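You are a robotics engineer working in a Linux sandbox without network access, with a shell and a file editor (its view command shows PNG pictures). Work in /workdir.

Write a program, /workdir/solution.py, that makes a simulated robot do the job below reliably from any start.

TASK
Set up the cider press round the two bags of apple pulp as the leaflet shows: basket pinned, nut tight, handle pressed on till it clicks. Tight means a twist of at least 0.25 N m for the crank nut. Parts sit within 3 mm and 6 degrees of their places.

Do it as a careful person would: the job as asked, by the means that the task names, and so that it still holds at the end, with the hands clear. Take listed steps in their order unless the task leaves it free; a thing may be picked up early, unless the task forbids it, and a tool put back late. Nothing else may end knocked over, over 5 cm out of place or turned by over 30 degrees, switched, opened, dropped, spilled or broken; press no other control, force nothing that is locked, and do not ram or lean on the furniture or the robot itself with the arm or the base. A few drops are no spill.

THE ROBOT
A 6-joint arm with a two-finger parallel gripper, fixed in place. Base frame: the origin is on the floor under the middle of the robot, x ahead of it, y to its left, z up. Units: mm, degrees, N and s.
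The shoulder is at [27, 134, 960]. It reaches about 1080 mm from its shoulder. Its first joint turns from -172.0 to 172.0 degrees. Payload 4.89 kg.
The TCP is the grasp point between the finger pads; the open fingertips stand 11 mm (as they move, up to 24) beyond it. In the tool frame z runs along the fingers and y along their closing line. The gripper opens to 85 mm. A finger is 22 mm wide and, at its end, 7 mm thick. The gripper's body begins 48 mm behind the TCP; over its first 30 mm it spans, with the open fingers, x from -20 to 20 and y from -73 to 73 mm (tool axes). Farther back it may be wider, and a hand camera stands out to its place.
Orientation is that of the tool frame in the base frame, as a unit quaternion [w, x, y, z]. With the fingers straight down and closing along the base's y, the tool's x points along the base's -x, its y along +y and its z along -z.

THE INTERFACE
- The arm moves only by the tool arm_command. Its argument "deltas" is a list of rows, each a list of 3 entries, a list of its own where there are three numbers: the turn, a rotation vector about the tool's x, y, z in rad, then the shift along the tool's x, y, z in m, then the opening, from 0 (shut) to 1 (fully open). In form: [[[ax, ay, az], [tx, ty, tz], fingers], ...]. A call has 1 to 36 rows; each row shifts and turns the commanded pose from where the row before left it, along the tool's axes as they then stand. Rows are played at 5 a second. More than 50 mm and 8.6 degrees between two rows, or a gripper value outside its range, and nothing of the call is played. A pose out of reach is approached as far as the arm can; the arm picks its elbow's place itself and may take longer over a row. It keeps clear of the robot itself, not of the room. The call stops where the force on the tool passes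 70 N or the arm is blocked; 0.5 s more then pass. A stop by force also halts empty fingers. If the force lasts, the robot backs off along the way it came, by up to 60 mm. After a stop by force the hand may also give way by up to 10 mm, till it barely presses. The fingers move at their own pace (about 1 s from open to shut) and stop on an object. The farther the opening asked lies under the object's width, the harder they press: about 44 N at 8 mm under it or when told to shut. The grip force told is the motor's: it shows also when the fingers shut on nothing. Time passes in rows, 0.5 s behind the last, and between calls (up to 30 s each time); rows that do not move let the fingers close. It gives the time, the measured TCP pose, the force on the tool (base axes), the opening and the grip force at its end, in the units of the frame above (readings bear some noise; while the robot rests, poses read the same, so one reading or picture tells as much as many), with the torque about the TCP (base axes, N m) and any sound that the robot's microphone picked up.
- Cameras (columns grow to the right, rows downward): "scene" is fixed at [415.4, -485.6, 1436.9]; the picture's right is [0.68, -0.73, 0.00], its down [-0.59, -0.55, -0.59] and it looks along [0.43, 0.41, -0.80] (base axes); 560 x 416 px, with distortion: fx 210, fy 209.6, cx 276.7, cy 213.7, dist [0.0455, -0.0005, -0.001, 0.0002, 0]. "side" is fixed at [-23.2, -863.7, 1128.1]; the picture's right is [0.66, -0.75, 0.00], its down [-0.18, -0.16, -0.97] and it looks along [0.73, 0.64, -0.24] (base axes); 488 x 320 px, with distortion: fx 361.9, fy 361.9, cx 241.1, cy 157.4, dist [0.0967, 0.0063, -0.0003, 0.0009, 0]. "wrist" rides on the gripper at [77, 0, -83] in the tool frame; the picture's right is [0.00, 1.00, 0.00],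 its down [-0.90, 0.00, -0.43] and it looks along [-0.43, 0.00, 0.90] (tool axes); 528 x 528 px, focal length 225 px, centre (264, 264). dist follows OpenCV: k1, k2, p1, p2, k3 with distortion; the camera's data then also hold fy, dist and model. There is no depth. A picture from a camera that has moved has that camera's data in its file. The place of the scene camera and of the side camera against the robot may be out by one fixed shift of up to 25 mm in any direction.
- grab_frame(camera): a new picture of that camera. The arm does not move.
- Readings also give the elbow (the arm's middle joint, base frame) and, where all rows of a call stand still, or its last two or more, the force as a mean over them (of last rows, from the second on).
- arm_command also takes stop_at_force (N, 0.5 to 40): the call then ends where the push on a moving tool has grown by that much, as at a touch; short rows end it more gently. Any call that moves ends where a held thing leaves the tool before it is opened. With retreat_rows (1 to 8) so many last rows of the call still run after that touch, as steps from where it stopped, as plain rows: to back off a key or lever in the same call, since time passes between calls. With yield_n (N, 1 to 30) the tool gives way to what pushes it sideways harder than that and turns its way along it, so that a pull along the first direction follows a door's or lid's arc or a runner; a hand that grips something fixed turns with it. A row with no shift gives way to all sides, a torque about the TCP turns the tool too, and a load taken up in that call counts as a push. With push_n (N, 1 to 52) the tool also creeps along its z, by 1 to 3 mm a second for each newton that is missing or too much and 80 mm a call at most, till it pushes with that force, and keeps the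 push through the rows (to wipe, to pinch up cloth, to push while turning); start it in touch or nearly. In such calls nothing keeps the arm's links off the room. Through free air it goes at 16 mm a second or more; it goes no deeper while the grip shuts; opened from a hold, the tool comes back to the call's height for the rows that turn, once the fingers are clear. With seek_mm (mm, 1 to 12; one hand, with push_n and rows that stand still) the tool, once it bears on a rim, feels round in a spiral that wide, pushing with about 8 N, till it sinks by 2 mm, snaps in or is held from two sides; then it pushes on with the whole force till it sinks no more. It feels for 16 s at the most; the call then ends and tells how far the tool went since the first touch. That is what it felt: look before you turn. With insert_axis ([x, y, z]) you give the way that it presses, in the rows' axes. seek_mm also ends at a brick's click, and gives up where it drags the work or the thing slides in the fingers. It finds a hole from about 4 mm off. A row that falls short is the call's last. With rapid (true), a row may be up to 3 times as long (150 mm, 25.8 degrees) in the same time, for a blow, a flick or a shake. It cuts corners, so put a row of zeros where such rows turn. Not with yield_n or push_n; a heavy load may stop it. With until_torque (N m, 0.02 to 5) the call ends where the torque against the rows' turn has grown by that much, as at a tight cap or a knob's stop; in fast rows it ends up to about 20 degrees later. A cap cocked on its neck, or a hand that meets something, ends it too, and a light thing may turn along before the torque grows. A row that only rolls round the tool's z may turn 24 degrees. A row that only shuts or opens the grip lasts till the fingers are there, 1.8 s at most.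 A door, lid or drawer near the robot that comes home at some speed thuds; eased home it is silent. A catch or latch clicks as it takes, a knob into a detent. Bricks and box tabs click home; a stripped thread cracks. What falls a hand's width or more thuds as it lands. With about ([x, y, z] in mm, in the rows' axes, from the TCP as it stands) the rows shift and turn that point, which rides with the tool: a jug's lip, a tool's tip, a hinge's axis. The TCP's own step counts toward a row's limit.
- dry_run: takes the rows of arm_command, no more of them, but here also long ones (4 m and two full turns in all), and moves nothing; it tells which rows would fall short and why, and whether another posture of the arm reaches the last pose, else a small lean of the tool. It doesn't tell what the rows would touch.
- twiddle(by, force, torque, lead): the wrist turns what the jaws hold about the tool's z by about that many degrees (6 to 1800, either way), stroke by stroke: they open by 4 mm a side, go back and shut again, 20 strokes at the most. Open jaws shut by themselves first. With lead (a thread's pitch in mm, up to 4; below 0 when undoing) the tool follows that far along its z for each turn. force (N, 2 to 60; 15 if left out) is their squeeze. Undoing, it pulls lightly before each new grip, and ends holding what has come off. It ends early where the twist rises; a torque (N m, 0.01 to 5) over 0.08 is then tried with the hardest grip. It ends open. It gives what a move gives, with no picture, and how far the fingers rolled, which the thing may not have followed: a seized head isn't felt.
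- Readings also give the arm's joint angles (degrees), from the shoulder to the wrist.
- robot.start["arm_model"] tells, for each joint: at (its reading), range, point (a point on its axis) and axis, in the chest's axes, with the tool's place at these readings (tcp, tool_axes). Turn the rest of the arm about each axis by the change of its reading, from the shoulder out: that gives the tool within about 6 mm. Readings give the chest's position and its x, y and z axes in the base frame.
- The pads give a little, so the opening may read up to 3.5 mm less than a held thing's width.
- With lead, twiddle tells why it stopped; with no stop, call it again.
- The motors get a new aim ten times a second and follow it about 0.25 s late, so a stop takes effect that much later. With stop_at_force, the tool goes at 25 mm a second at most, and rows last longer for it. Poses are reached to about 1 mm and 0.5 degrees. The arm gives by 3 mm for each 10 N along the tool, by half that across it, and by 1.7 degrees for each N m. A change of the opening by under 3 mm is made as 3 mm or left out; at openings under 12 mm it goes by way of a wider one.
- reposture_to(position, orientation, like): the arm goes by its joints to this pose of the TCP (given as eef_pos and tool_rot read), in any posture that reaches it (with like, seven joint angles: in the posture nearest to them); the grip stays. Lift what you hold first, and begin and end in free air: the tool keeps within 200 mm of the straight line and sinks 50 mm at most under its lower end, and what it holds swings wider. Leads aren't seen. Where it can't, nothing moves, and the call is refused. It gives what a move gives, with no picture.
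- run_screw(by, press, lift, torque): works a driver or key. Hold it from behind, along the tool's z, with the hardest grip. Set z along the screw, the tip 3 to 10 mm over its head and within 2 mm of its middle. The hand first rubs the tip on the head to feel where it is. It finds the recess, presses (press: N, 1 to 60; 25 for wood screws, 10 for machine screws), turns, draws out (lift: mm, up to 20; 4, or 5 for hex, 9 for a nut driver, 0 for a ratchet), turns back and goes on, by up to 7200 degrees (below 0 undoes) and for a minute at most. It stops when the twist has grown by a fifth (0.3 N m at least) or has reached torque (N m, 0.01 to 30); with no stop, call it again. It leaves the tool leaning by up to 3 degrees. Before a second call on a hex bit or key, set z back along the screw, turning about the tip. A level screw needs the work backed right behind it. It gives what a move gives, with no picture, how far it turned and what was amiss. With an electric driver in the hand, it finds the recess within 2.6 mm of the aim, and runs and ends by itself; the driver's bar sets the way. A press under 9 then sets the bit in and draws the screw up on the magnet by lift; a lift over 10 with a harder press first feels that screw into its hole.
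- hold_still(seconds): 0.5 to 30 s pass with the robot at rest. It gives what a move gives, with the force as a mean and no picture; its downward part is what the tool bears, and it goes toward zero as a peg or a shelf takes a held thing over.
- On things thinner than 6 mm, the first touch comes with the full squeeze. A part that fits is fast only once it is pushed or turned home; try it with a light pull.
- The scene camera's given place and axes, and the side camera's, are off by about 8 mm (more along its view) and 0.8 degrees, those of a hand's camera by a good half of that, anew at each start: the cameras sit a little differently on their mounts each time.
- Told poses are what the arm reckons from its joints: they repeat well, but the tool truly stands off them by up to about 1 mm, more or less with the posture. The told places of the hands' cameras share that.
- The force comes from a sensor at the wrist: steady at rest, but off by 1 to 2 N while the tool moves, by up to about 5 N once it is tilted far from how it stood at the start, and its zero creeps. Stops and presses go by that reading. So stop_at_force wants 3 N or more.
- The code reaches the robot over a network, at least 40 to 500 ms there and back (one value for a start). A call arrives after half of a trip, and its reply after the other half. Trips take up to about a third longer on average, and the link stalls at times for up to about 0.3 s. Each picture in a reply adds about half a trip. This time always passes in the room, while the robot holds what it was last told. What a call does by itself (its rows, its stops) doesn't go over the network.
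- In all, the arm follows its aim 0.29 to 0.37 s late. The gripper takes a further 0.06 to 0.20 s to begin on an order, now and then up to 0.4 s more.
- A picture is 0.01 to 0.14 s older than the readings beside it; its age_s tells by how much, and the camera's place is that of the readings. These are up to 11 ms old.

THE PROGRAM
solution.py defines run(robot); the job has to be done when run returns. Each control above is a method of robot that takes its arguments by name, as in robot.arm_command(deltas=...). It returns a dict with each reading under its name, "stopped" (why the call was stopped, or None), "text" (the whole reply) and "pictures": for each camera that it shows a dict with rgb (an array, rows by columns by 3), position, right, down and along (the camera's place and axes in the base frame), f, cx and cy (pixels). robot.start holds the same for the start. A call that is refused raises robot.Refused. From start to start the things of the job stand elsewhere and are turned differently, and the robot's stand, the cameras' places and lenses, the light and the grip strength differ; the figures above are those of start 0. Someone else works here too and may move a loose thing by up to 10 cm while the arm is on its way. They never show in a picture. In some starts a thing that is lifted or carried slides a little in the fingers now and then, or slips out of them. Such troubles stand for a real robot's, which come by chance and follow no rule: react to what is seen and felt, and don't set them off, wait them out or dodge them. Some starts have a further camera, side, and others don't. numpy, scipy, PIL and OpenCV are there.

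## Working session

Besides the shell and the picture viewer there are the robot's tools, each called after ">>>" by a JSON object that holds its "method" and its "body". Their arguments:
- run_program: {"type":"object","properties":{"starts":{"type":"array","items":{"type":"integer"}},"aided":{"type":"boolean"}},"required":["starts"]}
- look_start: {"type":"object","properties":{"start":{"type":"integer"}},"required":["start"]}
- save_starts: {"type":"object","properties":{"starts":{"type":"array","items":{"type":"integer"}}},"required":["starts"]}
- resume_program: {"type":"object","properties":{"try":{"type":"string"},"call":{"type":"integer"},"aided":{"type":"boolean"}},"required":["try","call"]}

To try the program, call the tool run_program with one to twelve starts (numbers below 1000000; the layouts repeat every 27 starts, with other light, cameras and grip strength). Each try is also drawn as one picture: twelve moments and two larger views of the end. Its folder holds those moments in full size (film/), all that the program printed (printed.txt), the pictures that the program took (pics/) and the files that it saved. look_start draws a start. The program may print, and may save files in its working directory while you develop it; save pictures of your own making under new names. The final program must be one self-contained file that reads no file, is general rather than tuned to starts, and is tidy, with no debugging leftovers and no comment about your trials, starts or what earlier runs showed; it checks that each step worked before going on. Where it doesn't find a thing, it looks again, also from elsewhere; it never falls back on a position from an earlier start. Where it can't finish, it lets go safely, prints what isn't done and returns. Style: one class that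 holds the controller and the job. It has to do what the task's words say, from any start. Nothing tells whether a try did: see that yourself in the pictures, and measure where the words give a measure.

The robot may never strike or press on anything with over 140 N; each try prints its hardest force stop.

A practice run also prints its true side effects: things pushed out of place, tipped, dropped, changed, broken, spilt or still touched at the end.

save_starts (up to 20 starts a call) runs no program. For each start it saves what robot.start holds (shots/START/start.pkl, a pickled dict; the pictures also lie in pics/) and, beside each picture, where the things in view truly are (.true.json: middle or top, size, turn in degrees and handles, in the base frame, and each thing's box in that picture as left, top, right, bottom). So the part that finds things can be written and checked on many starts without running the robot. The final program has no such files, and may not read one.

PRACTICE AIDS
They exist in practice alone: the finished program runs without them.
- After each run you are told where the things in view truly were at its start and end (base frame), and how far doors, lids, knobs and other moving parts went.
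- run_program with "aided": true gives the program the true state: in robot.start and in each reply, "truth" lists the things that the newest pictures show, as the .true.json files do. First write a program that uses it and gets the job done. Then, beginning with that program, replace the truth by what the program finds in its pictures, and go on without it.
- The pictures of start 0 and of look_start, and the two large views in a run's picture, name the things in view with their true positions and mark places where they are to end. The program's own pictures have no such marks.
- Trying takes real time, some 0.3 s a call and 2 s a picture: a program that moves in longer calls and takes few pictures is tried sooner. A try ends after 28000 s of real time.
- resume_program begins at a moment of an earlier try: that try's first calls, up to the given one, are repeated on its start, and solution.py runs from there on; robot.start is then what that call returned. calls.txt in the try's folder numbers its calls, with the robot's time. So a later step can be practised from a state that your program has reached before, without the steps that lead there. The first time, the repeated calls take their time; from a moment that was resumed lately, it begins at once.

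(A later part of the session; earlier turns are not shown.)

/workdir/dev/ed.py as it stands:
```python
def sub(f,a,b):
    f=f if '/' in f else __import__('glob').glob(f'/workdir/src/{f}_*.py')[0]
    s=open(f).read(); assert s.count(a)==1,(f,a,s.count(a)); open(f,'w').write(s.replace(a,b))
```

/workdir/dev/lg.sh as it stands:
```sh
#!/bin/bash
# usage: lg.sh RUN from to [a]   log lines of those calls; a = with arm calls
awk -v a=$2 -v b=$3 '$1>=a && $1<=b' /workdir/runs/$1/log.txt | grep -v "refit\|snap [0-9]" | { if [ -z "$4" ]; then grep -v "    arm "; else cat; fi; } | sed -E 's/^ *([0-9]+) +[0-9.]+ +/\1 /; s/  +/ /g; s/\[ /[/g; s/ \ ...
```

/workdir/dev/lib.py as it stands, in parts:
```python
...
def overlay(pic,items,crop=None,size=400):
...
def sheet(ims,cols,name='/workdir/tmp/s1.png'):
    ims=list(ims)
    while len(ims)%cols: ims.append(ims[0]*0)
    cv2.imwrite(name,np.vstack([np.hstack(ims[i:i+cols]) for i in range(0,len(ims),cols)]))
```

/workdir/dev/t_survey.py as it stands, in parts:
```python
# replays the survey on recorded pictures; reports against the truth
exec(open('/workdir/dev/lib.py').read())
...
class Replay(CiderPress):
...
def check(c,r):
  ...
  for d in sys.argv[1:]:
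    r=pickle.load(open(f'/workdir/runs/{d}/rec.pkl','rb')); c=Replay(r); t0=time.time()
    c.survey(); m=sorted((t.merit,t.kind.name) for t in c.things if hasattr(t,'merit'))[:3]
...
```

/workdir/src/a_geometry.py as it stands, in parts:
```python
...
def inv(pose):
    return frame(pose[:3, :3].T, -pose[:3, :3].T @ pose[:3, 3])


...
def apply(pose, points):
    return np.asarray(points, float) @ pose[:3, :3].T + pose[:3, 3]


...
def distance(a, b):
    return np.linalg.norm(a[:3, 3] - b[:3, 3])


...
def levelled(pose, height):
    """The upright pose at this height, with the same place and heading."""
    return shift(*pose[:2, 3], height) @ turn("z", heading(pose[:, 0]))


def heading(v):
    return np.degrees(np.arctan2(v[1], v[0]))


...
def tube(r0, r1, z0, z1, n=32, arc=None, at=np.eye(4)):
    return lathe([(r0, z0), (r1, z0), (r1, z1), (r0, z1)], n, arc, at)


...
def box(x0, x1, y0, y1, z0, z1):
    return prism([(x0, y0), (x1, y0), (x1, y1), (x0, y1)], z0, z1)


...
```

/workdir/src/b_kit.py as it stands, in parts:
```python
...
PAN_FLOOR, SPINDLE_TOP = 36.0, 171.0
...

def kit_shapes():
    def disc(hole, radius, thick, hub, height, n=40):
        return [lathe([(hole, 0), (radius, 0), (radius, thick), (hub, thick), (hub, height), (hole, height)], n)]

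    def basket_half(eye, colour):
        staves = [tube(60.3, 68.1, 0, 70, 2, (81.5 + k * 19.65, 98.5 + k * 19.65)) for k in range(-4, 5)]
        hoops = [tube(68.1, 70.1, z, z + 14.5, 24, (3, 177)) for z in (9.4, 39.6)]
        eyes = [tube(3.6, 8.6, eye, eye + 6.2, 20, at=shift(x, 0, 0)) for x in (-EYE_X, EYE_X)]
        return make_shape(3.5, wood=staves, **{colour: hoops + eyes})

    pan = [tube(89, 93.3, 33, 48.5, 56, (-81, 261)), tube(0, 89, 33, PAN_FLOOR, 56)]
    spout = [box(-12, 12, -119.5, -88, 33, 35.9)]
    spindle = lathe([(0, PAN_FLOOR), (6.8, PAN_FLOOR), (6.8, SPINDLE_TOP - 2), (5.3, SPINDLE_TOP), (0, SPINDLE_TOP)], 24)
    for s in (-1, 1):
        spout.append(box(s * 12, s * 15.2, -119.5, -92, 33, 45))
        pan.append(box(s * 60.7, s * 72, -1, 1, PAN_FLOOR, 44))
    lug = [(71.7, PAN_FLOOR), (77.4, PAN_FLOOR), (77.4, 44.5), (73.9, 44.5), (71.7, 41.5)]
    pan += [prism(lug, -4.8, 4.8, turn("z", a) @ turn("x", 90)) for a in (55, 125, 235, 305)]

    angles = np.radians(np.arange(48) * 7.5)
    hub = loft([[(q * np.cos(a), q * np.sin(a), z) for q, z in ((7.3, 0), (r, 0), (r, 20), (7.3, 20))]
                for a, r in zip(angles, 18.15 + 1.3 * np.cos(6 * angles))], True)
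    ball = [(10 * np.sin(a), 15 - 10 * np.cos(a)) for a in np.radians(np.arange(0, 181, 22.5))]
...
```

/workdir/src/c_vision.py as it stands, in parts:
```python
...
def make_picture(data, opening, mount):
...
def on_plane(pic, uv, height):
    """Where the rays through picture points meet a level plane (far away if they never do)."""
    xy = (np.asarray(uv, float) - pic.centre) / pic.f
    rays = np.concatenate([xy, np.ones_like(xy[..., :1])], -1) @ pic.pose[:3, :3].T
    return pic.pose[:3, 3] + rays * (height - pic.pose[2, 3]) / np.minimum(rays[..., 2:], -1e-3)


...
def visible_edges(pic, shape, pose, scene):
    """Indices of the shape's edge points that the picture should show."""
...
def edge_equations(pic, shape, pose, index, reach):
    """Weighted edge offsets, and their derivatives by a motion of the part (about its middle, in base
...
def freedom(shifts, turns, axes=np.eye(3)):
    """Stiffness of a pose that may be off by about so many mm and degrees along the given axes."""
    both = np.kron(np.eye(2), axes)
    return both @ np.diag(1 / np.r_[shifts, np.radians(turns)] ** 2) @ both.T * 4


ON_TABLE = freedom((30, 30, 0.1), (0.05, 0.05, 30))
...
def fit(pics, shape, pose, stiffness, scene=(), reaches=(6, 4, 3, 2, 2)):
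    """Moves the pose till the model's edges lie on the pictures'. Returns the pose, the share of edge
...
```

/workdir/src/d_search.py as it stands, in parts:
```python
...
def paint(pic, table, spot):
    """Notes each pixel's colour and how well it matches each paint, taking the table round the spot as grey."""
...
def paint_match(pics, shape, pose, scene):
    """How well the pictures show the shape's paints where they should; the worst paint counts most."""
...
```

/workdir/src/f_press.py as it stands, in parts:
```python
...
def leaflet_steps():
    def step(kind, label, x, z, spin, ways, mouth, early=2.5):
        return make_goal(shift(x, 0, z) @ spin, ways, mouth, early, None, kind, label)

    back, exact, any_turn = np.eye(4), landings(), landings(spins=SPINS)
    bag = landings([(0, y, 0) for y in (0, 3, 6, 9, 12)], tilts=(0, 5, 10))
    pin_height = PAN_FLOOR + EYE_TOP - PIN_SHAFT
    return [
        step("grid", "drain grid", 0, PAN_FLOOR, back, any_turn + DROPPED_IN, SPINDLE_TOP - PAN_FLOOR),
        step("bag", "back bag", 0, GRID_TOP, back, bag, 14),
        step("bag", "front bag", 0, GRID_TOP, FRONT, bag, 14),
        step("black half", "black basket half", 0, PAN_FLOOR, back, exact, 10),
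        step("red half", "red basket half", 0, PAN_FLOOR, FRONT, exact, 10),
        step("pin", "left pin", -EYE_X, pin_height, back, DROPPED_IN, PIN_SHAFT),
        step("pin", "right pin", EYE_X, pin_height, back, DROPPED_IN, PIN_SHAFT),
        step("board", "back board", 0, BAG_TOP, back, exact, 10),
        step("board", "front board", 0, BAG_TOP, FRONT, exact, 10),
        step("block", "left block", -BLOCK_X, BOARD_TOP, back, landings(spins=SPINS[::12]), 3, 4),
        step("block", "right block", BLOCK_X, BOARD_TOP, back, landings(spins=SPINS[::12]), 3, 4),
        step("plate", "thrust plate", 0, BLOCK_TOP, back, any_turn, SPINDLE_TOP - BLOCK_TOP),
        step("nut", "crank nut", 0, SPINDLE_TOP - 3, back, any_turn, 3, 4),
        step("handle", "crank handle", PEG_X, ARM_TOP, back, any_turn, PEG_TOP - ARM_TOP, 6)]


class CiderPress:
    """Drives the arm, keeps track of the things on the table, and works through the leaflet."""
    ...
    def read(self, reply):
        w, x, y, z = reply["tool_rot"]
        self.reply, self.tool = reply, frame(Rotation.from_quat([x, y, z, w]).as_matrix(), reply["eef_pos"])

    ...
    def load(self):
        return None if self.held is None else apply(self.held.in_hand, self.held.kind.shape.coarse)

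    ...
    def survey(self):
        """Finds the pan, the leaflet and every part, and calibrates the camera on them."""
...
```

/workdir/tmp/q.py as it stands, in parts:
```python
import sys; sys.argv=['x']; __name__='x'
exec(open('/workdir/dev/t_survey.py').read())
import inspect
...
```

```bash
cd /workdir; export OMP_NUM_THREADS=1; cat > dev/t_bagtrace.py <<'EOF'
import pickle,sys,glob,numpy as np
for d in sorted(sum((glob.glob('/workdir/runs/'+a+'*') for a in sys.argv[1:]),[])):
    r=pickle.load(open(d+'/rec.pkl','rb')); last={}; out=[]
    for i,(n,k,o) in enumerate(r['log']):
        T=o.get('truth') or []; pan=[t for t in T if t['name']=='press pan']
        if not pan: continue
        a=np.radians(pan[0]['yaw']); R=np.array([[np.cos(a),np.sin(a)],[-np.sin(a),np.cos(a)]])
        for t in T:
            if t['name']=='apple pulp bag' and abs(t['centre'][2]-805)<1.5:
                e=R@(np.subtract(t['centre'],pan[0]['centre'])[:2])-(0,12.8)
                if np.linalg.norm(e)<50:
                    s='B' if e[1]>0 else 'F'; e[1]-=np.sign(e[1])*29.25
                    key=(tuple(t['centre']),t['yaw'])
                    if last.get(s)!=key: out.append('%d%s(%.1f,%.1f,%+.0f)'%(i,s,*e,(t['yaw']-pan[0]['yaw']+90)%180-90)); last[s]=key
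    print(d[-11:],' '.join(out))
EOF
python3 dev/t_bagtrace.py 019 020; python3 - <<'EOF'
exec(open('/workdir/dev/lib.py').read()); print(SH['bag'].middle)
EOF
```

```text
019_start52 69B(-0.7,0.4,+0) 91F(-1.9,-11.8,+1) 93F(-1.9,-11.8,+0) 100F(-1.0,-1.2,+0)
019_start62 74B(-1.0,-0.1,+1) 76B(-1.0,-0.1,+0) 77B(0.0,-0.1,+0) 100F(-0.0,-8.5,+1) 102B(0.0,3.0,+2) 109F(-0.0,0.4,+1) 128B(0.0,1.9,+2)
019_start63 70B(-1.0,-0.1,+0) 72B(0.0,-1.1,+0) 73B(1.0,-1.1,+0) 93F(-1.0,-8.5,+0) 96F(1.0,-8.5,+1) 105F(-0.0,-0.6,+1) 209B(-2.0,12.0,+0) 211B(-1.0,12.0,+0) 213B(0.0,11.0,+0) 220B(0.0,0.9,+1)
019_start65 72B(-0.7,-1.0,+0) 74B(-0.1,-0.3,-1) 75B(0.7,-0.9,+0) 76B(0.7,-0.9,+0) 97B(1.3,-0.2,+0) 97F(1.3,-7.6,+0) 99F(0.6,-8.3,+0) 100B(0.6,0.5,+1) 100F(-0.1,-9.0,+0) 101B(1.3,1.2,+2) 107F(0.1,0.2,-1) 125B(1.3,1.2,+1) 128B(0.6,0.5,+1)
019_start71 69B(0.0,-0.1,+0) 70B(0.0,-1.1,+0) 72B(-1.0,-1.1,+0) 98F(-0.0,-13.5,+0) 100F(-1.0,-12.5,+1) 108F(-1.0,-0.6,+0) 395B(0.0,-1.1,+0) 402F(-0.0,-0.6,+0) 429F(-1.0,-0.6,+0) 436F(-0.0,-0.6,+0)
019_start72 89B(0.6,0.5,+0) 160F(0.7,-11.1,+0) 162F(0.1,-11.9,-1) 170F(0.1,0.2,-1)
020_start78 69B(-0.6,-0.7,+0) 71B(-0.6,-0.7,+1) 94F(0.5,-8.5,+0) 96F(-0.3,-9.2,+0) 97B(-0.4,0.7,+2) 98B(-0.4,0.7,+3) 104F(0.1,0.0,+0) 342F(0.7,-0.7,+0)
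020_start80 71B(0.0,-0.1,-1) 73B(0.0,-0.1,+0) 95F(3.0,-11.5,-1) 97F(2.0,-11.5,-1) 98F(1.0,-11.5,-1) 105F(1.0,-0.6,+0) 128B(0.0,-1.1,+1) 389F(1.0,-0.6,-1)
020_start87 71B(0.0,-1.0,+0) 93F(-0.7,-8.3,+0) 95F(-0.0,-9.0,+0) 96B(0.0,1.8,+2) 96F(0.7,-8.3,+0) 97B(0.0,1.8,+3) 103F(-0.7,-1.2,+1) 120B(0.0,0.4,+2)
020_start89 85B(0.0,-0.1,+1) 87B(0.0,-0.1,+0) 88B(0.0,-1.1,+0) 89B(-1.0,-0.1,+0) 90B(0.0,-0.1,-1) 111F(-2.0,-8.5,+1) 113B(0.0,0.9,-3) 120F(-1.0,0.4,+0)
020_start91 68B(0.7,1.1,+0) 70B(0.7,-0.3,+0) 92B(0.0,0.4,+0) 92F(-0.0,-7.6,+1) 94B(0.0,3.2,+2) 94F(1.4,-7.6,+1) 101F(-0.0,0.9,+1) 124B(-0.7,1.1,+2)
020_start93 78B(0.7,-0.1,+0) 80B(-0.3,-0.0,+0) 101F(0.6,-8.6,+0) 103B(-0.2,2.0,+2) 110F(0.7,-0.6,+0)
020_start94 67B(-0.7,0.4,+0) 69B(0.7,0.4,+0) 70B(1.4,-0.3,+0) 100F(1.7,-8.3,+0) 102F(1.0,-9.0,+0) 103F(1.0,-7.6,+0) 104B(1.5,2.5,+2) 111F(1.1,-0.5,+0) 129B(0.8,1.8,+2) 402B(1.5,2.5,+2) 408B(0.8,1.8,+2) 409B(1.5,2.5,+2)
[ 0.   29.22 25.65]
```

```bash
cd /workdir; export OMP_NUM_THREADS=1; cat > dev/t_drift.py <<'EOF'
import pickle,sys,glob,re,numpy as np
np.set_printoptions(precision=2,suppress=True)
G={'left block':('press block',-28,0,857),'right block':('press block',28,0,857),'back board':('pressing board',0,30,846),'front board':('pressing board',0,-30,846),'thrust plate':('thrust plate',0,0,879)}
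E={k:[] for k in G}
for d in sorted(sum((glob.glob('/workdir/runs/'+a+'*') for a in sys.argv[1:]),[])):
    if 'is set up' not in open(d+'/printed.txt').read(): continue
    r=pickle.load(open(d+'/rec.pkl','rb')); L=open(d+'/log.txt').read()
    strokes=[int(m[1]) for m in re.finditer(r'^ *(\d+) +\S+ stroke',L,re.M)]
    for k,(name,x,y,z) in G.items():
        at=[int(m[1]) for m in re.finditer(r'^ *(\d+) +\S+ misfit '+k,L,re.M)][-1]; tr=[]
        for i,(n,_,o) in enumerate(r['log']):
            T=o.get('truth') or []; pan=[t for t in T if t['name']=='press pan']
            if not pan or i<at: continue
            a=np.radians(pan[0]['yaw']); R=np.array([[np.cos(a),np.sin(a)],[-np.sin(a),np.cos(a)]])
            for t in T:
                e=R@(np.subtract(t['centre'],pan[0]['centre'])[:2])-(x,12.8+y)
                if t['name']==name and abs(t['centre'][2]-z)<2 and np.linalg.norm(e)<9: tr.append((i,e))
        pre=[e for i,e in tr if i<strokes[0]]; mid=[e for i,e in tr if i<strokes[len(strokes)//2]]
        if pre: E[k].append(np.r_[tr[0][1],pre[-1],mid[-1],tr[-1][1]])
for k,v in E.items():
    v=np.array(v); print('%-13s'%k,len(v),'placed/pre-nut/mid/final',v.mean(0),'sd',v.std(0))
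EOF
python3 dev/t_drift.py 018 019 020
```

```text
left block    24 placed/pre-nut/mid/final [-0.1  -0.98 -0.1  -1.03 -0.1  -1.03 -0.07 -0.99] sd [0.56 0.81 0.56 0.8  0.56 0.8  0.54 0.74]
right block   24 placed/pre-nut/mid/final [-0.06 -0.51 -0.09 -0.48 -0.04 -0.48  0.06 -0.49] sd [0.62 1.   0.65 0.99 0.68 0.99 0.63 0.94]
back board    24 placed/pre-nut/mid/final [-0.15 -0.44 -0.12 -0.47 -0.03 -0.46 -0.05 -0.43] sd [0.51 0.7  0.46 0.68 0.43 0.72 0.48 0.69]
front board   24 placed/pre-nut/mid/final [-0.04 -0.74 -0.04 -0.74  0.02 -0.74  0.04 -0.67] sd [0.59 0.65 0.59 0.65 0.6  0.65 0.62 0.66]
thrust plate  24 placed/pre-nut/mid/final [-0.12 -0.23 -0.12 -0.23 -0.07 -0.23 -0.1  -0.2 ] sd [0.52 0.76 0.52 0.76 0.49 0.76 0.45 0.78]
```

```bash
cd /workdir; export OMP_NUM_THREADS=1; cat > dev/t_pandrift.py <<'EOF'
import pickle,sys,glob,re,numpy as np
np.set_printoptions(precision=2,suppress=True)
E={}
for d in sorted(sum((glob.glob('/workdir/runs/'+a+'*') for a in sys.argv[1:]),[])):
    if 'is set up' not in open(d+'/printed.txt').read(): continue
    r=pickle.load(open(d+'/rec.pkl','rb')); L=open(d+'/log.txt').read(); P0=np.linalg.inv(r['survey'][0][1])
    for m in re.finditer(r'^ *(\d+) +\S+ misfit ([a-z ]+?) \d',L,re.M):
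        s=[s for s in r['shots'] if s['call']==int(m[1])][0]
        if s.get('things'):
            P=P0@(s.get('after') or s['things'])[0][1]; E.setdefault(m[2],[]).append(np.r_[P[:2,3],np.degrees(P[1,0])])
    P=P0@r['things'][0][1]; E.setdefault('end',[]).append(np.r_[P[:2,3],np.degrees(P[1,0])])
for k,v in E.items():
    v=np.array(v); print('%-20s'%k,len(v),v.mean(0),'sd',v.std(0))
EOF
python3 dev/t_pandrift.py 018 019 020
```

```text
drain grid           24 [-0.02 -0.04  0.06] sd [0.27 0.28 0.09]
back bag             27 [-0.1   0.19  0.12] sd [0.28 0.16 0.17]
front bag            48 [-0.13 -0.27  0.08] sd [0.37 0.27 0.24]
black basket half    24 [-0.26  0.25  0.24] sd [0.55 0.24 0.39]
red basket half      24 [-0.2  -0.37  0.19] sd [0.45 0.21 0.3 ]
left pin             24 [-0.81  0.05  0.58] sd [0.31 0.23 0.21]
right pin            24 [ 0.52  0.03 -0.23] sd [0.53 0.26 0.33]
back board           24 [-0.06 -0.16  0.03] sd [0.15 0.27 0.05]
front board          24 [-0.02 -0.41  0.01] sd [0.14 0.23 0.05]
left block           25 [-0.22 -0.25  0.16] sd [0.12 0.28 0.07]
right block          24 [ 0.14 -0.32 -0.04] sd [0.13 0.4  0.09]
thrust plate         24 [-0.14 -0.43  0.16] sd [0.19 0.18 0.1 ]
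crank handle         24 [0.03 0.25 0.05] sd [0.48 0.27 0.2 ]
end                  24 [ 0.08  0.08 -0.01] sd [0.18 0.13 0.1 ]
```

```bash
cd /workdir; export OMP_NUM_THREADS=1; cat > dev/t_panres.py <<'EOF'
exec(open('/workdir/dev/lib.py').read())
S=SH['pan']; rr=np.hypot(*S.points[:,:2].T)
def cls(p,t):
    r=np.hypot(p[0],p[1])
    if abs(t[2])<.1 and 88<r<94 and abs(t[:2]@p[:2]/r)<.2: return 'ring r%.0f z%.1f'%(r,p[2])
    if p[1]<-91 and abs(p[0])<16: return 'spout %s x%.0f y%.0f z%.0f'%('xyz'[np.argmax(abs(t))],abs(p[0])*(abs(t[0])<.5),p[1]*(abs(t[1])<.5),p[2]*(abs(t[2])<.5))
    return 'spindle' if r<8 else 'lug'
C=np.array([cls(p,t) for p,t in zip(S.points,S.tangents)]); rows=[]
for d in sys.argv[1:]:
    r=pickle.load(open(f'/workdir/runs/{d}/rec.pkl','rb')); P=r['survey'][0][1]
    for k,s in enumerate(r['shots']):
        o=r['log'][s['call']][2]; pic=make_picture(o['pictures']['wrist'],s['opening'],r['mount'])
        if distance(pic.pose,P)>330: continue
        things=s['things'] if k>17 else r['survey']
        if not things: continue
        scene=[(SH[n],p) for n,p in things[1:] if p is not None]
        idx=visible_edges(pic,S,P,scene)
        if len(idx)<60: continue
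        off,w,J,_=edge_equations(pic,S,P,idx,3)
        rad=np.c_[S.points[idx,:2]/rr[idx,None].clip(1),0*idx]; sp=np.char.startswith(C[idx],'spout')
        t=S.tangents[idx]; rad[sp]=np.where(abs(t[sp,:1])>.5,[(0,-1,0)],np.sign(S.points[idx][sp,:1])*(1,0,0))
        rows.append((C[idx],off,w,np.sum(J[:,:3]*(rad@P[:3,:3].T),1),J[:,2]))
c,off,w,a,b=(np.concatenate(x) for x in zip(*rows))
for k in sorted(set(c)):
    m=c==k; A=np.c_[a[m],b[m]]; H=A.T@(A*w[m,None])
    if m.sum()>150: print('%-28s n=%5d w=%.2f dr,dz'%(k,m.sum(),w[m].mean()),np.linalg.solve(H+np.eye(2)*20,A.T@(w[m]*off[m])),'dr only %.2f'%((a[m]*w[m])@off[m]/H[0,0]))
EOF
python3 dev/t_panres.py 020_start78 020_start80 020_start87 020_start89 > tmp/a.txt & python3 dev/t_panres.py 020_start91 020_start93 020_start94 019_start65 > tmp/b.txt; wait; cat tmp/a.txt; echo; cat tmp/b.txt
```

```text
lug                          n=14160 w=0.53 dr,dz [0.03 0.19] dr only 0.02
ring r88 z35.9               n=  686 w=0.03 dr,dz [0.08 0.05] dr only 0.15
ring r89 z35.9               n=  338 w=0.45 dr,dz [0.01 0.33] dr only 0.08
ring r89 z36.0               n=14079 w=0.21 dr,dz [-0.26 -1.22] dr only -0.67
ring r89 z48.5               n=19753 w=0.58 dr,dz [ 0.44 -0.34] dr only 0.37
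ring r93 z33.0               n= 5284 w=0.38 dr,dz [-0.18  0.17] dr only -0.23
ring r93 z45.0               n=  285 w=0.21 dr,dz [-0.01  0.18] dr only 0.01
ring r93 z48.5               n=20868 w=0.68 dr,dz [ 0.22 -0.27] dr only 0.17
spindle                      n=12677 w=0.59 dr,dz [0.03 0.32] dr only 0.04
spout x x0 y-120 z33         n=  262 w=0.65 dr,dz [ 0.09 -0.16] dr only 0.12
spout x x0 y-120 z36         n= 1147 w=0.81 dr,dz [ 0.1  -0.04] dr only 0.09
spout x x0 y-120 z45         n=  360 w=0.71 dr,dz [0.1  0.31] dr only 0.17
spout y x12 y-0 z36          n= 1718 w=0.59 dr,dz [ 0.05 -0.53] dr only -0.10
spout y x12 y-0 z45          n= 2898 w=0.65 dr,dz [-0.19 -0.09] dr only -0.20
spout y x15 y-0 z33          n= 1040 w=0.53 dr,dz [-0.49 -0.14] dr only -0.46
spout y x15 y-0 z45          n= 2879 w=0.68 dr,dz [-0.07  0.45] dr only -0.02
spout z x12 y-120 z0         n=  689 w=0.62 dr,dz [-0.23  0.  ] dr only -0.24
spout z x12 y-92 z0          n=  776 w=0.49 dr,dz [-0.01  0.  ] dr only -0.01
spout z x15 y-120 z0         n=  579 w=0.60 dr,dz [-0.4  0. ] dr only -0.43
spout z x15 y-92 z0          n=  745 w=0.34 dr,dz [-0.11 -0.  ] dr only -0.12

lug                          n=13385 w=0.53 dr,dz [0.01 0.13] dr only 0.00
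ring r88 z35.9               n=  704 w=0.04 dr,dz [0.01 0.03] dr only 0.03
ring r89 z35.9               n=  340 w=0.43 dr,dz [0.1 0.2] dr only 0.16
ring r89 z36.0               n=14771 w=0.20 dr,dz [-0.29 -1.24] dr only -0.70
ring r89 z48.5               n=19660 w=0.63 dr,dz [ 0.43 -0.48] dr only 0.31
ring r93 z33.0               n= 4566 w=0.40 dr,dz [-0.27  0.02] dr only -0.28
ring r93 z45.0               n=  301 w=0.26 dr,dz [-0.    0.23] dr only 0.03
ring r93 z48.5               n=20841 w=0.71 dr,dz [ 0.21 -0.38] dr only 0.12
spindle                      n=13742 w=0.60 dr,dz [0.04 0.26] dr only 0.05
spout x x0 y-120 z33         n=  214 w=0.64 dr,dz [ 0.14 -0.2 ] dr only 0.18
spout x x0 y-120 z36         n= 1205 w=0.81 dr,dz [ 0.19 -0.26] dr only 0.10
spout x x0 y-120 z45         n=  376 w=0.70 dr,dz [0.14 0.22] dr only 0.22
spout y x12 y-0 z36          n= 1852 w=0.58 dr,dz [ 0.03 -0.42] dr only -0.07
spout y x12 y-0 z45          n= 3000 w=0.67 dr,dz [-0.17 -0.05] dr only -0.18
spout y x15 y-0 z33          n=  981 w=0.53 dr,dz [-0.55 -0.19] dr only -0.49
spout y x15 y-0 z45          n= 2967 w=0.70 dr,dz [-0.01  0.31] dr only 0.02
spout z x12 y-120 z0         n=  730 w=0.60 dr,dz [-0.27  0.  ] dr only -0.29
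spout z x12 y-92 z0          n=  864 w=0.51 dr,dz [-0.02 -0.  ] dr only -0.03
spout z x15 y-120 z0         n=  546 w=0.57 dr,dz [-0.5  0. ] dr only -0.53
spout z x15 y-92 z0          n=  749 w=0.36 dr,dz [-0.07 -0.  ] dr only -0.08
```

```bash
cd /workdir; export OMP_NUM_THREADS=1; cat > dev/t_pansingle.py <<'EOF'
exec(open('/workdir/dev/lib.py').read())
import re
src=open('/workdir/src/b_kit.py').read()
OLD='pan = [tube(89, 93.3, 33, 48.5, 56, (-81, 261)), tube(0, 89, 33, PAN_FLOOR, 56)]'
def variant(new,*more):
    s=src.replace(OLD,new)
    for a,b in more: assert a in s; s=s.replace(a,b)
    g=dict(globals()); exec(s,g); return g['kit_shapes']()['pan']
sp=('box(s * 12, s * 15.2,','box(s * 11.9, s * 14.9,')
V={'old':SH['pan'],
   'a':variant('pan = [tube(89.4, 93.4, 33, 48.2, 56, (-81, 261)), tube(0, 89.4, 33, PAN_FLOOR, 56)]',sp),
   'b':variant('pan = [tube(89.4, 93.4, 33, 48.2, 56, (-81, 261)), tube(0, 91.5, 33.5, PAN_FLOOR, 56)]',sp)}
E={}
for d in sys.argv[1:]:
    r=pickle.load(open(f'/workdir/runs/{d}/rec.pkl','rb')); P=r['survey'][0][1]; L=open(f'/workdir/runs/{d}/log.txt').read()
    for m in re.finditer(r'^ *(\d+) +\S+ misfit ([a-z ]+?) \d',L,re.M):
        s=[s for s in r['shots'] if s['call']==int(m[1])][0]
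        pic=make_picture(r['log'][s['call']][2]['pictures']['wrist'],s['opening'],r['mount'])
        scene=[(SH[n],p) for n,p in s['things'][1:] if p is not None]
        for v,S in V.items():
            Q=P
            for _ in range(2): Q,q,n=fit([pic],S,Q,freedom((1,1,.1),(.05,.05,1)),scene,(4,3,2,2)); Q=levelled(Q,P[2,3])
            D=inv(P)@Q; E.setdefault(m[2],{}).setdefault(v,[]).append(np.r_[D[:2,3],heading(D[:,0]),q])
for k,e in E.items(): print('%-18s'%k,*['%s %s rms %.2f'%(v,np.mean(x,0),np.sqrt(np.mean(np.array(x)[:,:2]**2)*2)) for v,x in e.items()])
EOF
python3 dev/t_pansingle.py 020_start78 020_start80 020_start87 020_start89 020_start91 020_start93 020_start94 019_start65 019_start52 019_start71
```

```text
drain grid         old [-0.05 -0.02  0.05  0.6 ] rms 0.37 a [-0.04  0.01  0.03  0.59] rms 0.31 b [-0.04  0.03  0.03  0.71] rms 0.30
back bag           old [-0.03  0.19  0.08  0.58] rms 0.33 a [-0.01  0.18  0.07  0.59] rms 0.31 b [0.   0.16 0.06 0.71] rms 0.28
front bag          old [-0.1  -0.21 -0.    0.51] rms 0.53 a [-0.08 -0.05  0.03  0.53] rms 0.36 b [-0.06 -0.02  0.02  0.59] rms 0.35
black basket half  old [-0.38  0.28  0.28  0.56] rms 0.69 a [-0.24  0.19  0.25  0.59] rms 0.47 b [-0.21  0.17  0.23  0.65] rms 0.44
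red basket half    old [-0.34 -0.33  0.23  0.58] rms 0.62 a [-0.2  -0.14  0.26  0.62] rms 0.41 b [-0.19 -0.13  0.25  0.67] rms 0.39
left pin           old [-0.8   0.1   0.51  0.49] rms 0.96 a [-0.38  0.07  0.31  0.52] rms 0.54 b [-0.36  0.08  0.3   0.54] rms 0.54
right pin          old [ 0.66  0.1  -0.22  0.52] rms 0.80 a [ 0.39  0.09 -0.13  0.54] rms 0.55 b [ 0.35  0.1  -0.11  0.57] rms 0.53
back board         old [-0.1  -0.24  0.01  0.6 ] rms 0.31 a [-0.09 -0.09  0.    0.62] rms 0.21 b [-0.09 -0.14  0.    0.7 ] rms 0.23
front board        old [-0.04 -0.43  0.02  0.54] rms 0.49 a [-0.04 -0.28  0.    0.58] rms 0.38 b [-0.04 -0.25  0.    0.62] rms 0.36
left block         old [-0.19 -0.32  0.16  0.55] rms 0.43 a [-0.12 -0.15  0.07  0.58] rms 0.27 b [-0.09 -0.13  0.06  0.66] rms 0.24
right block        old [ 0.14 -0.39 -0.08  0.54] rms 0.50 a [ 0.05 -0.19  0.    0.56] rms 0.30 b [ 0.03 -0.17  0.01  0.63] rms 0.29
thrust plate       old [-0.18 -0.42  0.17  0.58] rms 0.53 a [-0.12 -0.2   0.09  0.58] rms 0.32 b [-0.06 -0.09  0.06  0.66] rms 0.25
crank handle       old [0.35 0.11 0.02 0.6 ] rms 0.75 a [ 0.31  0.15 -0.    0.61] rms 0.66 b [0.25 0.16 0.02 0.72] rms 0.56
```

```bash
cd /workdir; export OMP_NUM_THREADS=1; python3 - <<'EOF'
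exec(open('dev/ed.py').read())
sub('b','pan = [tube(89, 93.3, 33, 48.5, 56, (-81, 261)), tube(0, 89, 33, PAN_FLOOR, 56)]','pan = [tube(89.4, 93.4, 33, 48.2, 56, (-81, 261)), tube(0, 91.5, 33.5, PAN_FLOOR, 56)]')
sub('b','box(s * 12, s * 15.2,','box(s * 11.9, s * 14.9,')
sub('f','for y in (0, 3, 6, 9, 12)]','for y in (0, 3, 6, 12, 14)]')
EOF
(python3 dev/t_survey.py 020_start78 020_start80 020_start87 020_start89 019_start71 & python3 dev/t_survey.py 020_start91 020_start93 020_start94 019_start72 019_start62; wait) 2>&1; cat dev/t_plan.py
```

```text
020_start78 table 734.9 [] black half 1.03 red half 1.04 plate 1.27 62s
020_start91 table 734.3 [] red half 0.91 black half 1.00 pin 1.06 66s
020_start80 table 734.6 [] red half 0.97 black half 1.26 handle 1.28 51s
020_start93 table 734.6 [] red half 0.96 grid 1.09 black half 1.17 53s
020_start87 table 734.6 [] black half 1.16 red half 1.23 pin 1.29 58s
020_start94 table 734.9 [] red half 0.98 handle 1.17 bag 1.19 53s
019_start72 table 734.3 [] red half 0.88 black half 1.19 bag 1.24 61s
020_start89 table 734.8 ['MISSING grid'] red half 0.90 black half 1.05 board 1.11 68s
019_start62 table 734.9 [] red half 1.16 black half 1.27 pin 1.33 68s
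peak MB 498
019_start71 table 734.9 [] black half 1.08 grid 1.09 red half 1.10 67s
peak MB 481
exec(open('/workdir/dev/lib.py').read())
import json
def world(s):
    if not s.isdigit():
        r=pickle.load(open(f'/workdir/runs/{s}/rec.pkl','rb')); c=CiderPress(SimpleNamespace(start=r['log'][0][2])); c.table=r['table']; c.area=r['area']
        st=r.get('survey') or next((x['things'] for x in r['shots'][16:] if x['things'] and all(p is not None for _,p in x['things'])),r['things'])
        if os.path.exists(f'/workdir/tmp/world_{s}.pkl'):
            w=pickle.load(open(f'/workdir/tmp/world_{s}.pkl','rb')); st=w['things']; c.table,c.area,c.mount,c.middle,c.background=w['table'],w['area'],w['mount'],w['middle'],w['pal']['background']
            for n,k in c.kit.items(): k.shape.palette=w['pal'][n]
        for k,P in st:
            x=c.add(k,P)
            if k=='pan': c.pan=x
        return c
    st=pickle.load(open(f'shots/{s}/start.pkl','rb')); th={}
    for f in glob.glob(f'shots/{s}/pics/*.true.json'):
        j=json.load(open(f)); j=j if isinstance(j,list) else j.get('things',j)
        for t in j: th[(t['name'],tuple(t['centre']))]=t
    c=CiderPress(SimpleNamespace(start=st)); c.table=735.
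    for t in th.values():
        k=NAMES[t['name']]; P=truth_pose(t)
        if k in('pin','handle'): P=shift(*t['centre'][:2],735)@turn('z',t['yaw'])@KIT[k].rests[0]
        else: P[2,3]=735
        x=c.add(k,P)
        if k=='pan': c.pan=x
    b=45*round(heading(c.pan.pose[:2,3])/45)
    c.add('leaflet',shift(*c.pan.pose[:3,3])@turn('z',b)@shift(200,0,0))
    c.area=cv2.convexHull(np.vstack([apply(p,S.vertices)[:,:2] for S,p in c.scene()]).astype(np.float32))
    return c
def lean(T): return round(np.degrees(np.arccos(min(1,-T[2,2])))*(1 if T[2,0]<0 else -1))
def advance(c,step,t):
    t.step=step; step.thing=t; t.pose=c.place_of(step)
    if step.kind=='nut': t.pose=c.pan.pose@shift(0,0,154)
def NOTE(*a): pass
def trace(c,step,things):
    line=''
    for k in range(3):
        pl=[(c.plan(t,step),t) for t in things]
        (cost,g,goal),t=min(pl,key=lambda p:p[0][0])
        if g is None: line+=f' {step.kind}:FAIL'; break
        cc,L=c.best_landing(t,g.in_hand,g.width,goal)
        if goal is step:
            line+=f' {step.kind[:5]}:{cost:.1f}({lean(t.pose@g.tool)},{lean(c.place_of(step)@L@g.tool)}'+(f',+{np.linalg.norm(L[:3,3]):.0f}' if L[:3,3].any() else '')+(',t%.0f'%np.degrees(np.arccos(L[2,2])) if L[2,2]<.999 else '')+')'; break
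        line+=f" {'St' if goal.base else 'Tip' if goal.label else 'S'}({lean(t.pose@g.tool)}{' w%.0f'%g.width if g.cost>=1 else ''}{' skew%.0f'%angle_between(inv(g.tool),g.in_hand) if angle_between(inv(g.tool),g.in_hand)>1 else ''})"
        P=c.place_of(goal)@L
        t.pose=shift(*goal.base.pose[:2,3],c.place_of(goal)[2,3]) if goal.base else resting(t.kind,P,c.table)
    return line,t
if __name__=='__main__':
  for s in sys.argv[1:]:
    c=world(s); line=f'{s}:'; t0=time.time()
    for step in c.steps:
        things=[t for t in c.things if t.kind.name==step.kind and t.step is None and t.pose is not None]
        if not things: line+=' missing '+step.kind; break
        l,t=trace(c,step,things); line+=l
        advance(c,step,t)
    print(line,'%.0fs'%(time.time()-t0),flush=True)
```

```bash
cd /workdir; export OMP_NUM_THREADS=1; dev/lg.sh 020_start89 0 62 | head -40; cat > tmp/t.py <<'EOF'
import sys; sys.argv=['x']
src=open('/workdir/dev/t_survey.py').read().replace("__name__=='__main__'","0"); exec(src)
r=pickle.load(open('/workdir/runs/020_start89/rec.pkl','rb')); c=Replay(r)
old=CiderPress.identify
def ident(self,pics,kind,guesses,most,st):
    if kind.name=='grid':
        print(len(pics),[(round(s,2),apply(p,kind.shape.middle)[:2].round()) for s,p in sorted(guesses,key=lambda g:-g[0])[:8]])
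        P=[p for n,p in r['survey'] if n=='grid'][0]; q=fit(pics,kind.shape,P,ON_TABLE,self.scene(),(8,6,6,4,3,3)); print('true',P[:2,3],q[1:],paint_match(pics,kind.shape,q[0],self.scene()))
    old(self,pics,kind,guesses,most,st)
CiderPress.identify=ident
c.survey(); print(check(c,r))
P=[p for n,p in r['survey'] if n=='grid'][0]
ims=[]
for p in c.pics[1:]:
    if len(visible_edges(p,SH['grid'],P,[]))>100 and len(ims)<4:
        ims.append(overlay(p,[(SH['grid'],P)],None,400)); 
        ims.append(cv2.resize(np.dstack([(p.paints['white'].astype(np.float32)*255).astype(np.uint8)]*3),(400,400))[::-1,::-1])
sheet(ims,4)
EOF
python3 tmp/t.py
```

```text
24 turned [105. 69. 60. 62. 63. 62. 62. 65. 66. 67. 69. 73. 82. 68. 62. 64. 65. 63. 60. 62. 63. 61. 58. 68.] #11
34 EARLY block #16
34 ===== None cost 5.3 lean 25 w 23.6 [1.7 6.8 33.8] (None, array([667.9, 66.3, 734.8]))
36 confirm block 0.78 0.47 153 0.7 #17
36 confirm grid 0.00 0.00 0 0.0
40 at grasp 0.66 152 [0.1 0.2 -0.] 0.0 tool off [-0.2 -0.4 0.3] #18
41 width 23.6 24.1
43 in hand 0.42 (0.66; 0) 61 [-0.1 -0.1 -0.] [0. 0. 0.1] #19
43 landing [0. 0. 0.] 0
45 in hand 0.36 (0.42; 0) 61 [-0.1 -0.1 -0.1] [0. -0.1 0.] #20
47 lowered [0 0] [1.2 0.6 0.2]
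51 ===== drain grid cost 2.5 lean 30 w 26 [-1.6 -6.1 36.] False
53 confirm grid 0.80 0.32 286 0.1 #21
53 confirm bag 0.00 0.00 0 0.0
53 confirm board 0.00 0.00 0 0.0
53 confirm nut 0.63 0.59 261 0.4
53 confirm block 0.00 0.00 0 0.0
53 confirm handle 0.12 0.00 7 4.9
57 at grasp 0.82 237 [0.1 0.1 -0.] 0.0 tool off [-0.5 0.6 1.2] #22
58 width 26 25.7
60 in hand 0.73 (0.82; 0) 208 [0.2 -0.1 0.2] [0.1 0.1 0.1] #23
60 landing [0. 0. 3.] 0
62 in hand 0.73 (0.73; 0) 209 [0.1 -0.1 0.1] [0.1 0.2 0.] #24
62 pan 0.54 49 [-0.1 0.1 -0.] -0.01
10 [(1.13, array([ 784., -397.])), (1.11, array([ 784., -402.])), (1.11, array([ 784., -402.]))]
true [ 782.51 -397.08] (0.7051986560382947, 2711) 0.2319462021537449
10 [(1.13, array([ 784., -395.])), (1.12, array([ 785., -402.])), (1.12, array([ 785., -402.]))]
true [ 782.51 -397.08] (0.7366380712487752, 2704) 0.2277582287788391
14 [(1.3, array([ 783., -397.])), (1.3, array([ 783., -397.])), (1.13, array([ 784., -395.])), (1.12, array([ 785., -402.])), (1.12, array([ 785., -402.])), (0.98, array([ 783., -398.])), (0.84, array([ 786., -399.])), (0.84, array([ 786., -399.]))]
true [ 782.51 -397.08] (0.7211362755335274, 3822) 0.3471221696492173
['MISSING grid']
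```

View /workdir/tmp/s1.png

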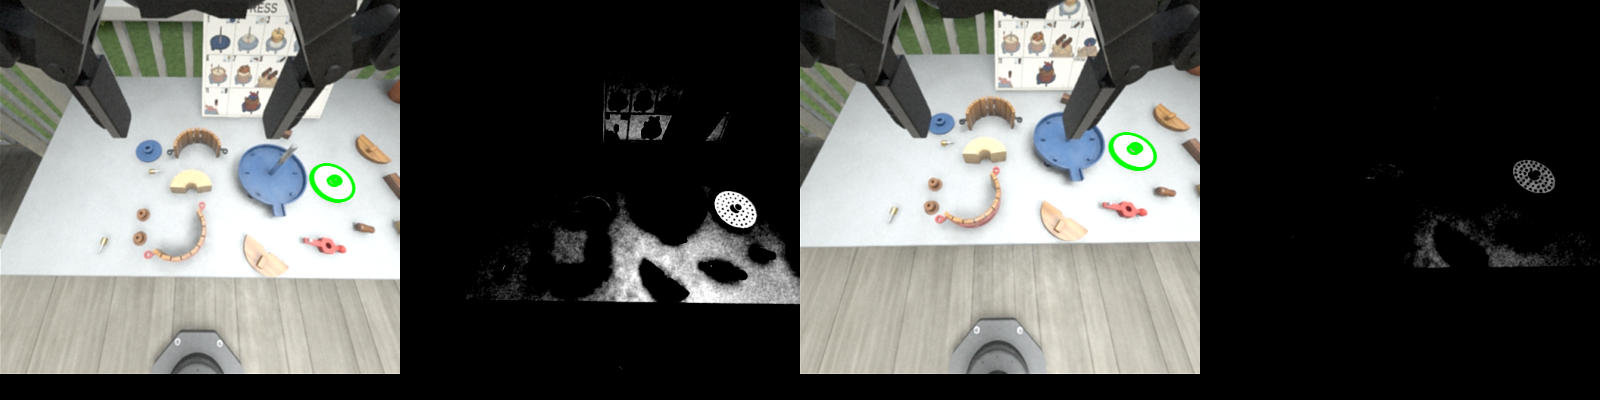

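```bash
cd /workdir; export OMP_NUM_THREADS=1; cat > dev/t_paints.py <<'EOF'
exec(open('/workdir/dev/lib.py').read())
for d in sys.argv[1:]:
    r=pickle.load(open(f'/workdir/runs/{d}/rec.pkl','rb')); W=r.get('survey')
    if not W: continue
    pan=W[0][1]; pics=[]; G=[]
    for s in r['shots'][2:12]:
        pic=make_picture(r['log'][s['call']][2]['pictures']['wrist'],s['opening'],r['mount']); paint(pic,r['table'],pan[:3,3]); pics.append(pic)
        g=on_plane(pic,np.stack(np.meshgrid(np.arange(528),np.arange(528)),-1)[::4,::4],r['table']); m=(np.linalg.norm(g[...,:2]-pan[:2,3],axis=2)<300)&~pic.hand[::4,::4]
        G.append(np.median(pic.soft[::4,::4,1][m]) if m.any() else 0)
    out={}
    for n,p in W:
        if p is None or n=='leaflet': continue
        out[n]=min(out.get(n,9),paint_match(pics,SH[n],p,[(SH[k],q) for k,q in W if q is not None and q is not p]))
    print(d[-11:],'grey %3.0f %3.0f'%(np.median(G),max(G)),' '.join('%s %2.0f'%(n[:3]+n[-1],100*v) for n,v in out.items()),flush=True)
EOF
R=$(cd runs; ls -d 008* 009* 016* 018* 019* 020*); A=$(echo $R | cut -d' ' -f1-24); B=$(echo $R | cut -d' ' -f25-); python3 dev/t_paints.py $A > tmp/a.txt 2>&1 & python3 dev/t_paints.py $B > tmp/b.txt 2>&1; wait; cat tmp/a.txt tmp/b.txt | sort -k3 -n | awk '!s[substr($1,5)]++'
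```

```text
                  ~~~~^^^^^^^^^^^^^^^^^^^^^^^^^^^^^^^^^^^
    r=pickle.load(open(f'/workdir/runs/{d}/rec.pkl','rb')); W=r.get('survey')
  File "/workdir/dev/t_paints.py", line 3, in <module>
Traceback (most recent call last):
FileNotFoundError: [Errno 2] No such file or directory: '/workdir/runs/008_start27/rec.pkl'
018_start59 grey 128 134 pann 79 redf 70 blaf 79 grid 86 bagg 89 boad 87 plae 84 nutt 91 blok 73 stad 78 hane 74 pinn 73
019_start72 grey 147 156 pann 79 redf 72 blaf 81 grid 81 bagg 92 boad 88 plae 85 nutt 90 blok 66 stad 85 hane 80 pinn 80
020_start87 grey 149 167 pann 79 redf 78 blaf 79 grid 83 bagg 93 boad 87 plae 86 nutt 90 blok 89 stad 86 hane 85 pinn 84
020_start80 grey 150 165 pann 81 redf 72 blaf 80 grid 82 bagg 94 boad 89 plae 80 nutt 91 blok 73 stad 86 hane 72 pinn 83
019_start52 grey 152 171 pann 82 redf 76 blaf 83 grid 79 bagg 89 boad 90 plae 88 nutt 89 blok 85 stad 85 hane 82 pinn 83
018_start47 grey 153 160 pann 77 redf 74 blaf 75 grid 82 bagg 91 boad 90 plae 85 nutt 90 blok 81 stad 84 hane 69 pinn 83
018_start58 grey 157 171 pann 79 redf 76 blaf 75 grid 82 bagg 90 boad 86 plae 84 nutt 88 blok 70 stad 81 hane 67 pinn 74
019_start65 grey 158 180 pann 77 redf 79 blaf 80 grid 78 bagg 92 boad 89 plae 87 nutt 87 blok 79 stad 87 hane 76 pinn 86
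018_start50 grey 159 179 pann 74 redf 62 blaf 79 grid 80 bagg 89 boad 88 plae 81 nutt 90 blok 78 stad 81 hane 71 pinn 65
018_start42 grey 161 193 pann 80 redf 68 blaf 80 grid 77 bagg 87 boad 85 plae 78 nutt 87 blok 72 stad 75 hane 64 pinn 57
018_start56 grey 161 174 pann 81 redf 79 blaf 79 grid 81 bagg 93 boad 90 plae 87 nutt 91 blok 78 stad 84 hane 80 pinn 85
020_start91 grey 163 180 pann 76 redf 65 blaf 79 grid 80 bagg 88 boad 86 plae 81 nutt 86 blok 70 stad 77 hane 58 pinn 62
019_start62 grey 165 195 pann 78 redf 74 blaf 84 grid 69 bagg 91 boad 88 plae 84 nutt 90 blok 86 stad 83 hane 74 pinn 75
019_start63 grey 168 183 pann 79 redf 69 blaf 80 grid 73 bagg 88 boad 85 plae 82 nutt 87 blok 59 stad 83 hane 70 pinn 58
018_start43 grey 175 187 pann 81 redf 59 blaf 84 grid 71 bagg 91 boad 88 plae 73 nutt 91 blok 69 stad 85 hane 78 pinn 82
018_start46 grey 175 205 pann 81 redf 70 blaf 79 grid 75 bagg 87 boad 88 plae 69 nutt 90 blok 80 stad 82 hane 74 pinn 77
020_start78 grey 176 198 pann 81 redf 70 blaf 84 grid 83 bagg 91 boad 84 plae 84 nutt 87 blok 66 stad 81 hane 66 pinn 71
018_start48 grey 196 233 pann 77 redf 71 blaf 74 grid 53 bagg 83 boad 87 plae 82 nutt 86 blok 58 stad 81 hane 72 pinn 64
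020_start94 grey 197 210 pann 79 redf 78 blaf 80 grid 75 bagg 83 boad 88 plae 88 nutt 90 blok 69 stad 81 hane 73 pinn 79
018_start57 grey 200 216 pann 78 redf 71 blaf 74 grid 76 bagg 78 boad 87 plae 60 nutt 90 blok 75 stad 79 hane 73 pinn 59
018_start54 grey 204 233 pann 80 redf 77 blaf 80 grid 63 bagg 57 boad 88 plae 87 nutt 89 blok 81 stad 83 hane 73 pinn 76
019_start71 grey 204 232 pann 76 redf 68 blaf 71 grid 45 bagg 60 boad 83 plae 75 nutt 91 blok 66 stad 81 hane 71 pinn 63
020_start89 grey 209 234 pann 79 redf 64 blaf 78 grid 23 bagg 75 boad 81 plae 84 nutt 83 blok 78 stad 78 hane 61 pinn 57
020_start93 grey 214 234 pann 78 redf 68 blaf 78 grid 35 bagg 78 boad 83 plae 83 nutt 89 blok 65 stad 84 hane 68 pinn 73
018_start61 grey 219 241 pann 74 redf 74 blaf 79 grid 42 bagg 67 boad 87 plae 85 nutt 90 blok 68 stad 84 hane 77 pinn 80
```

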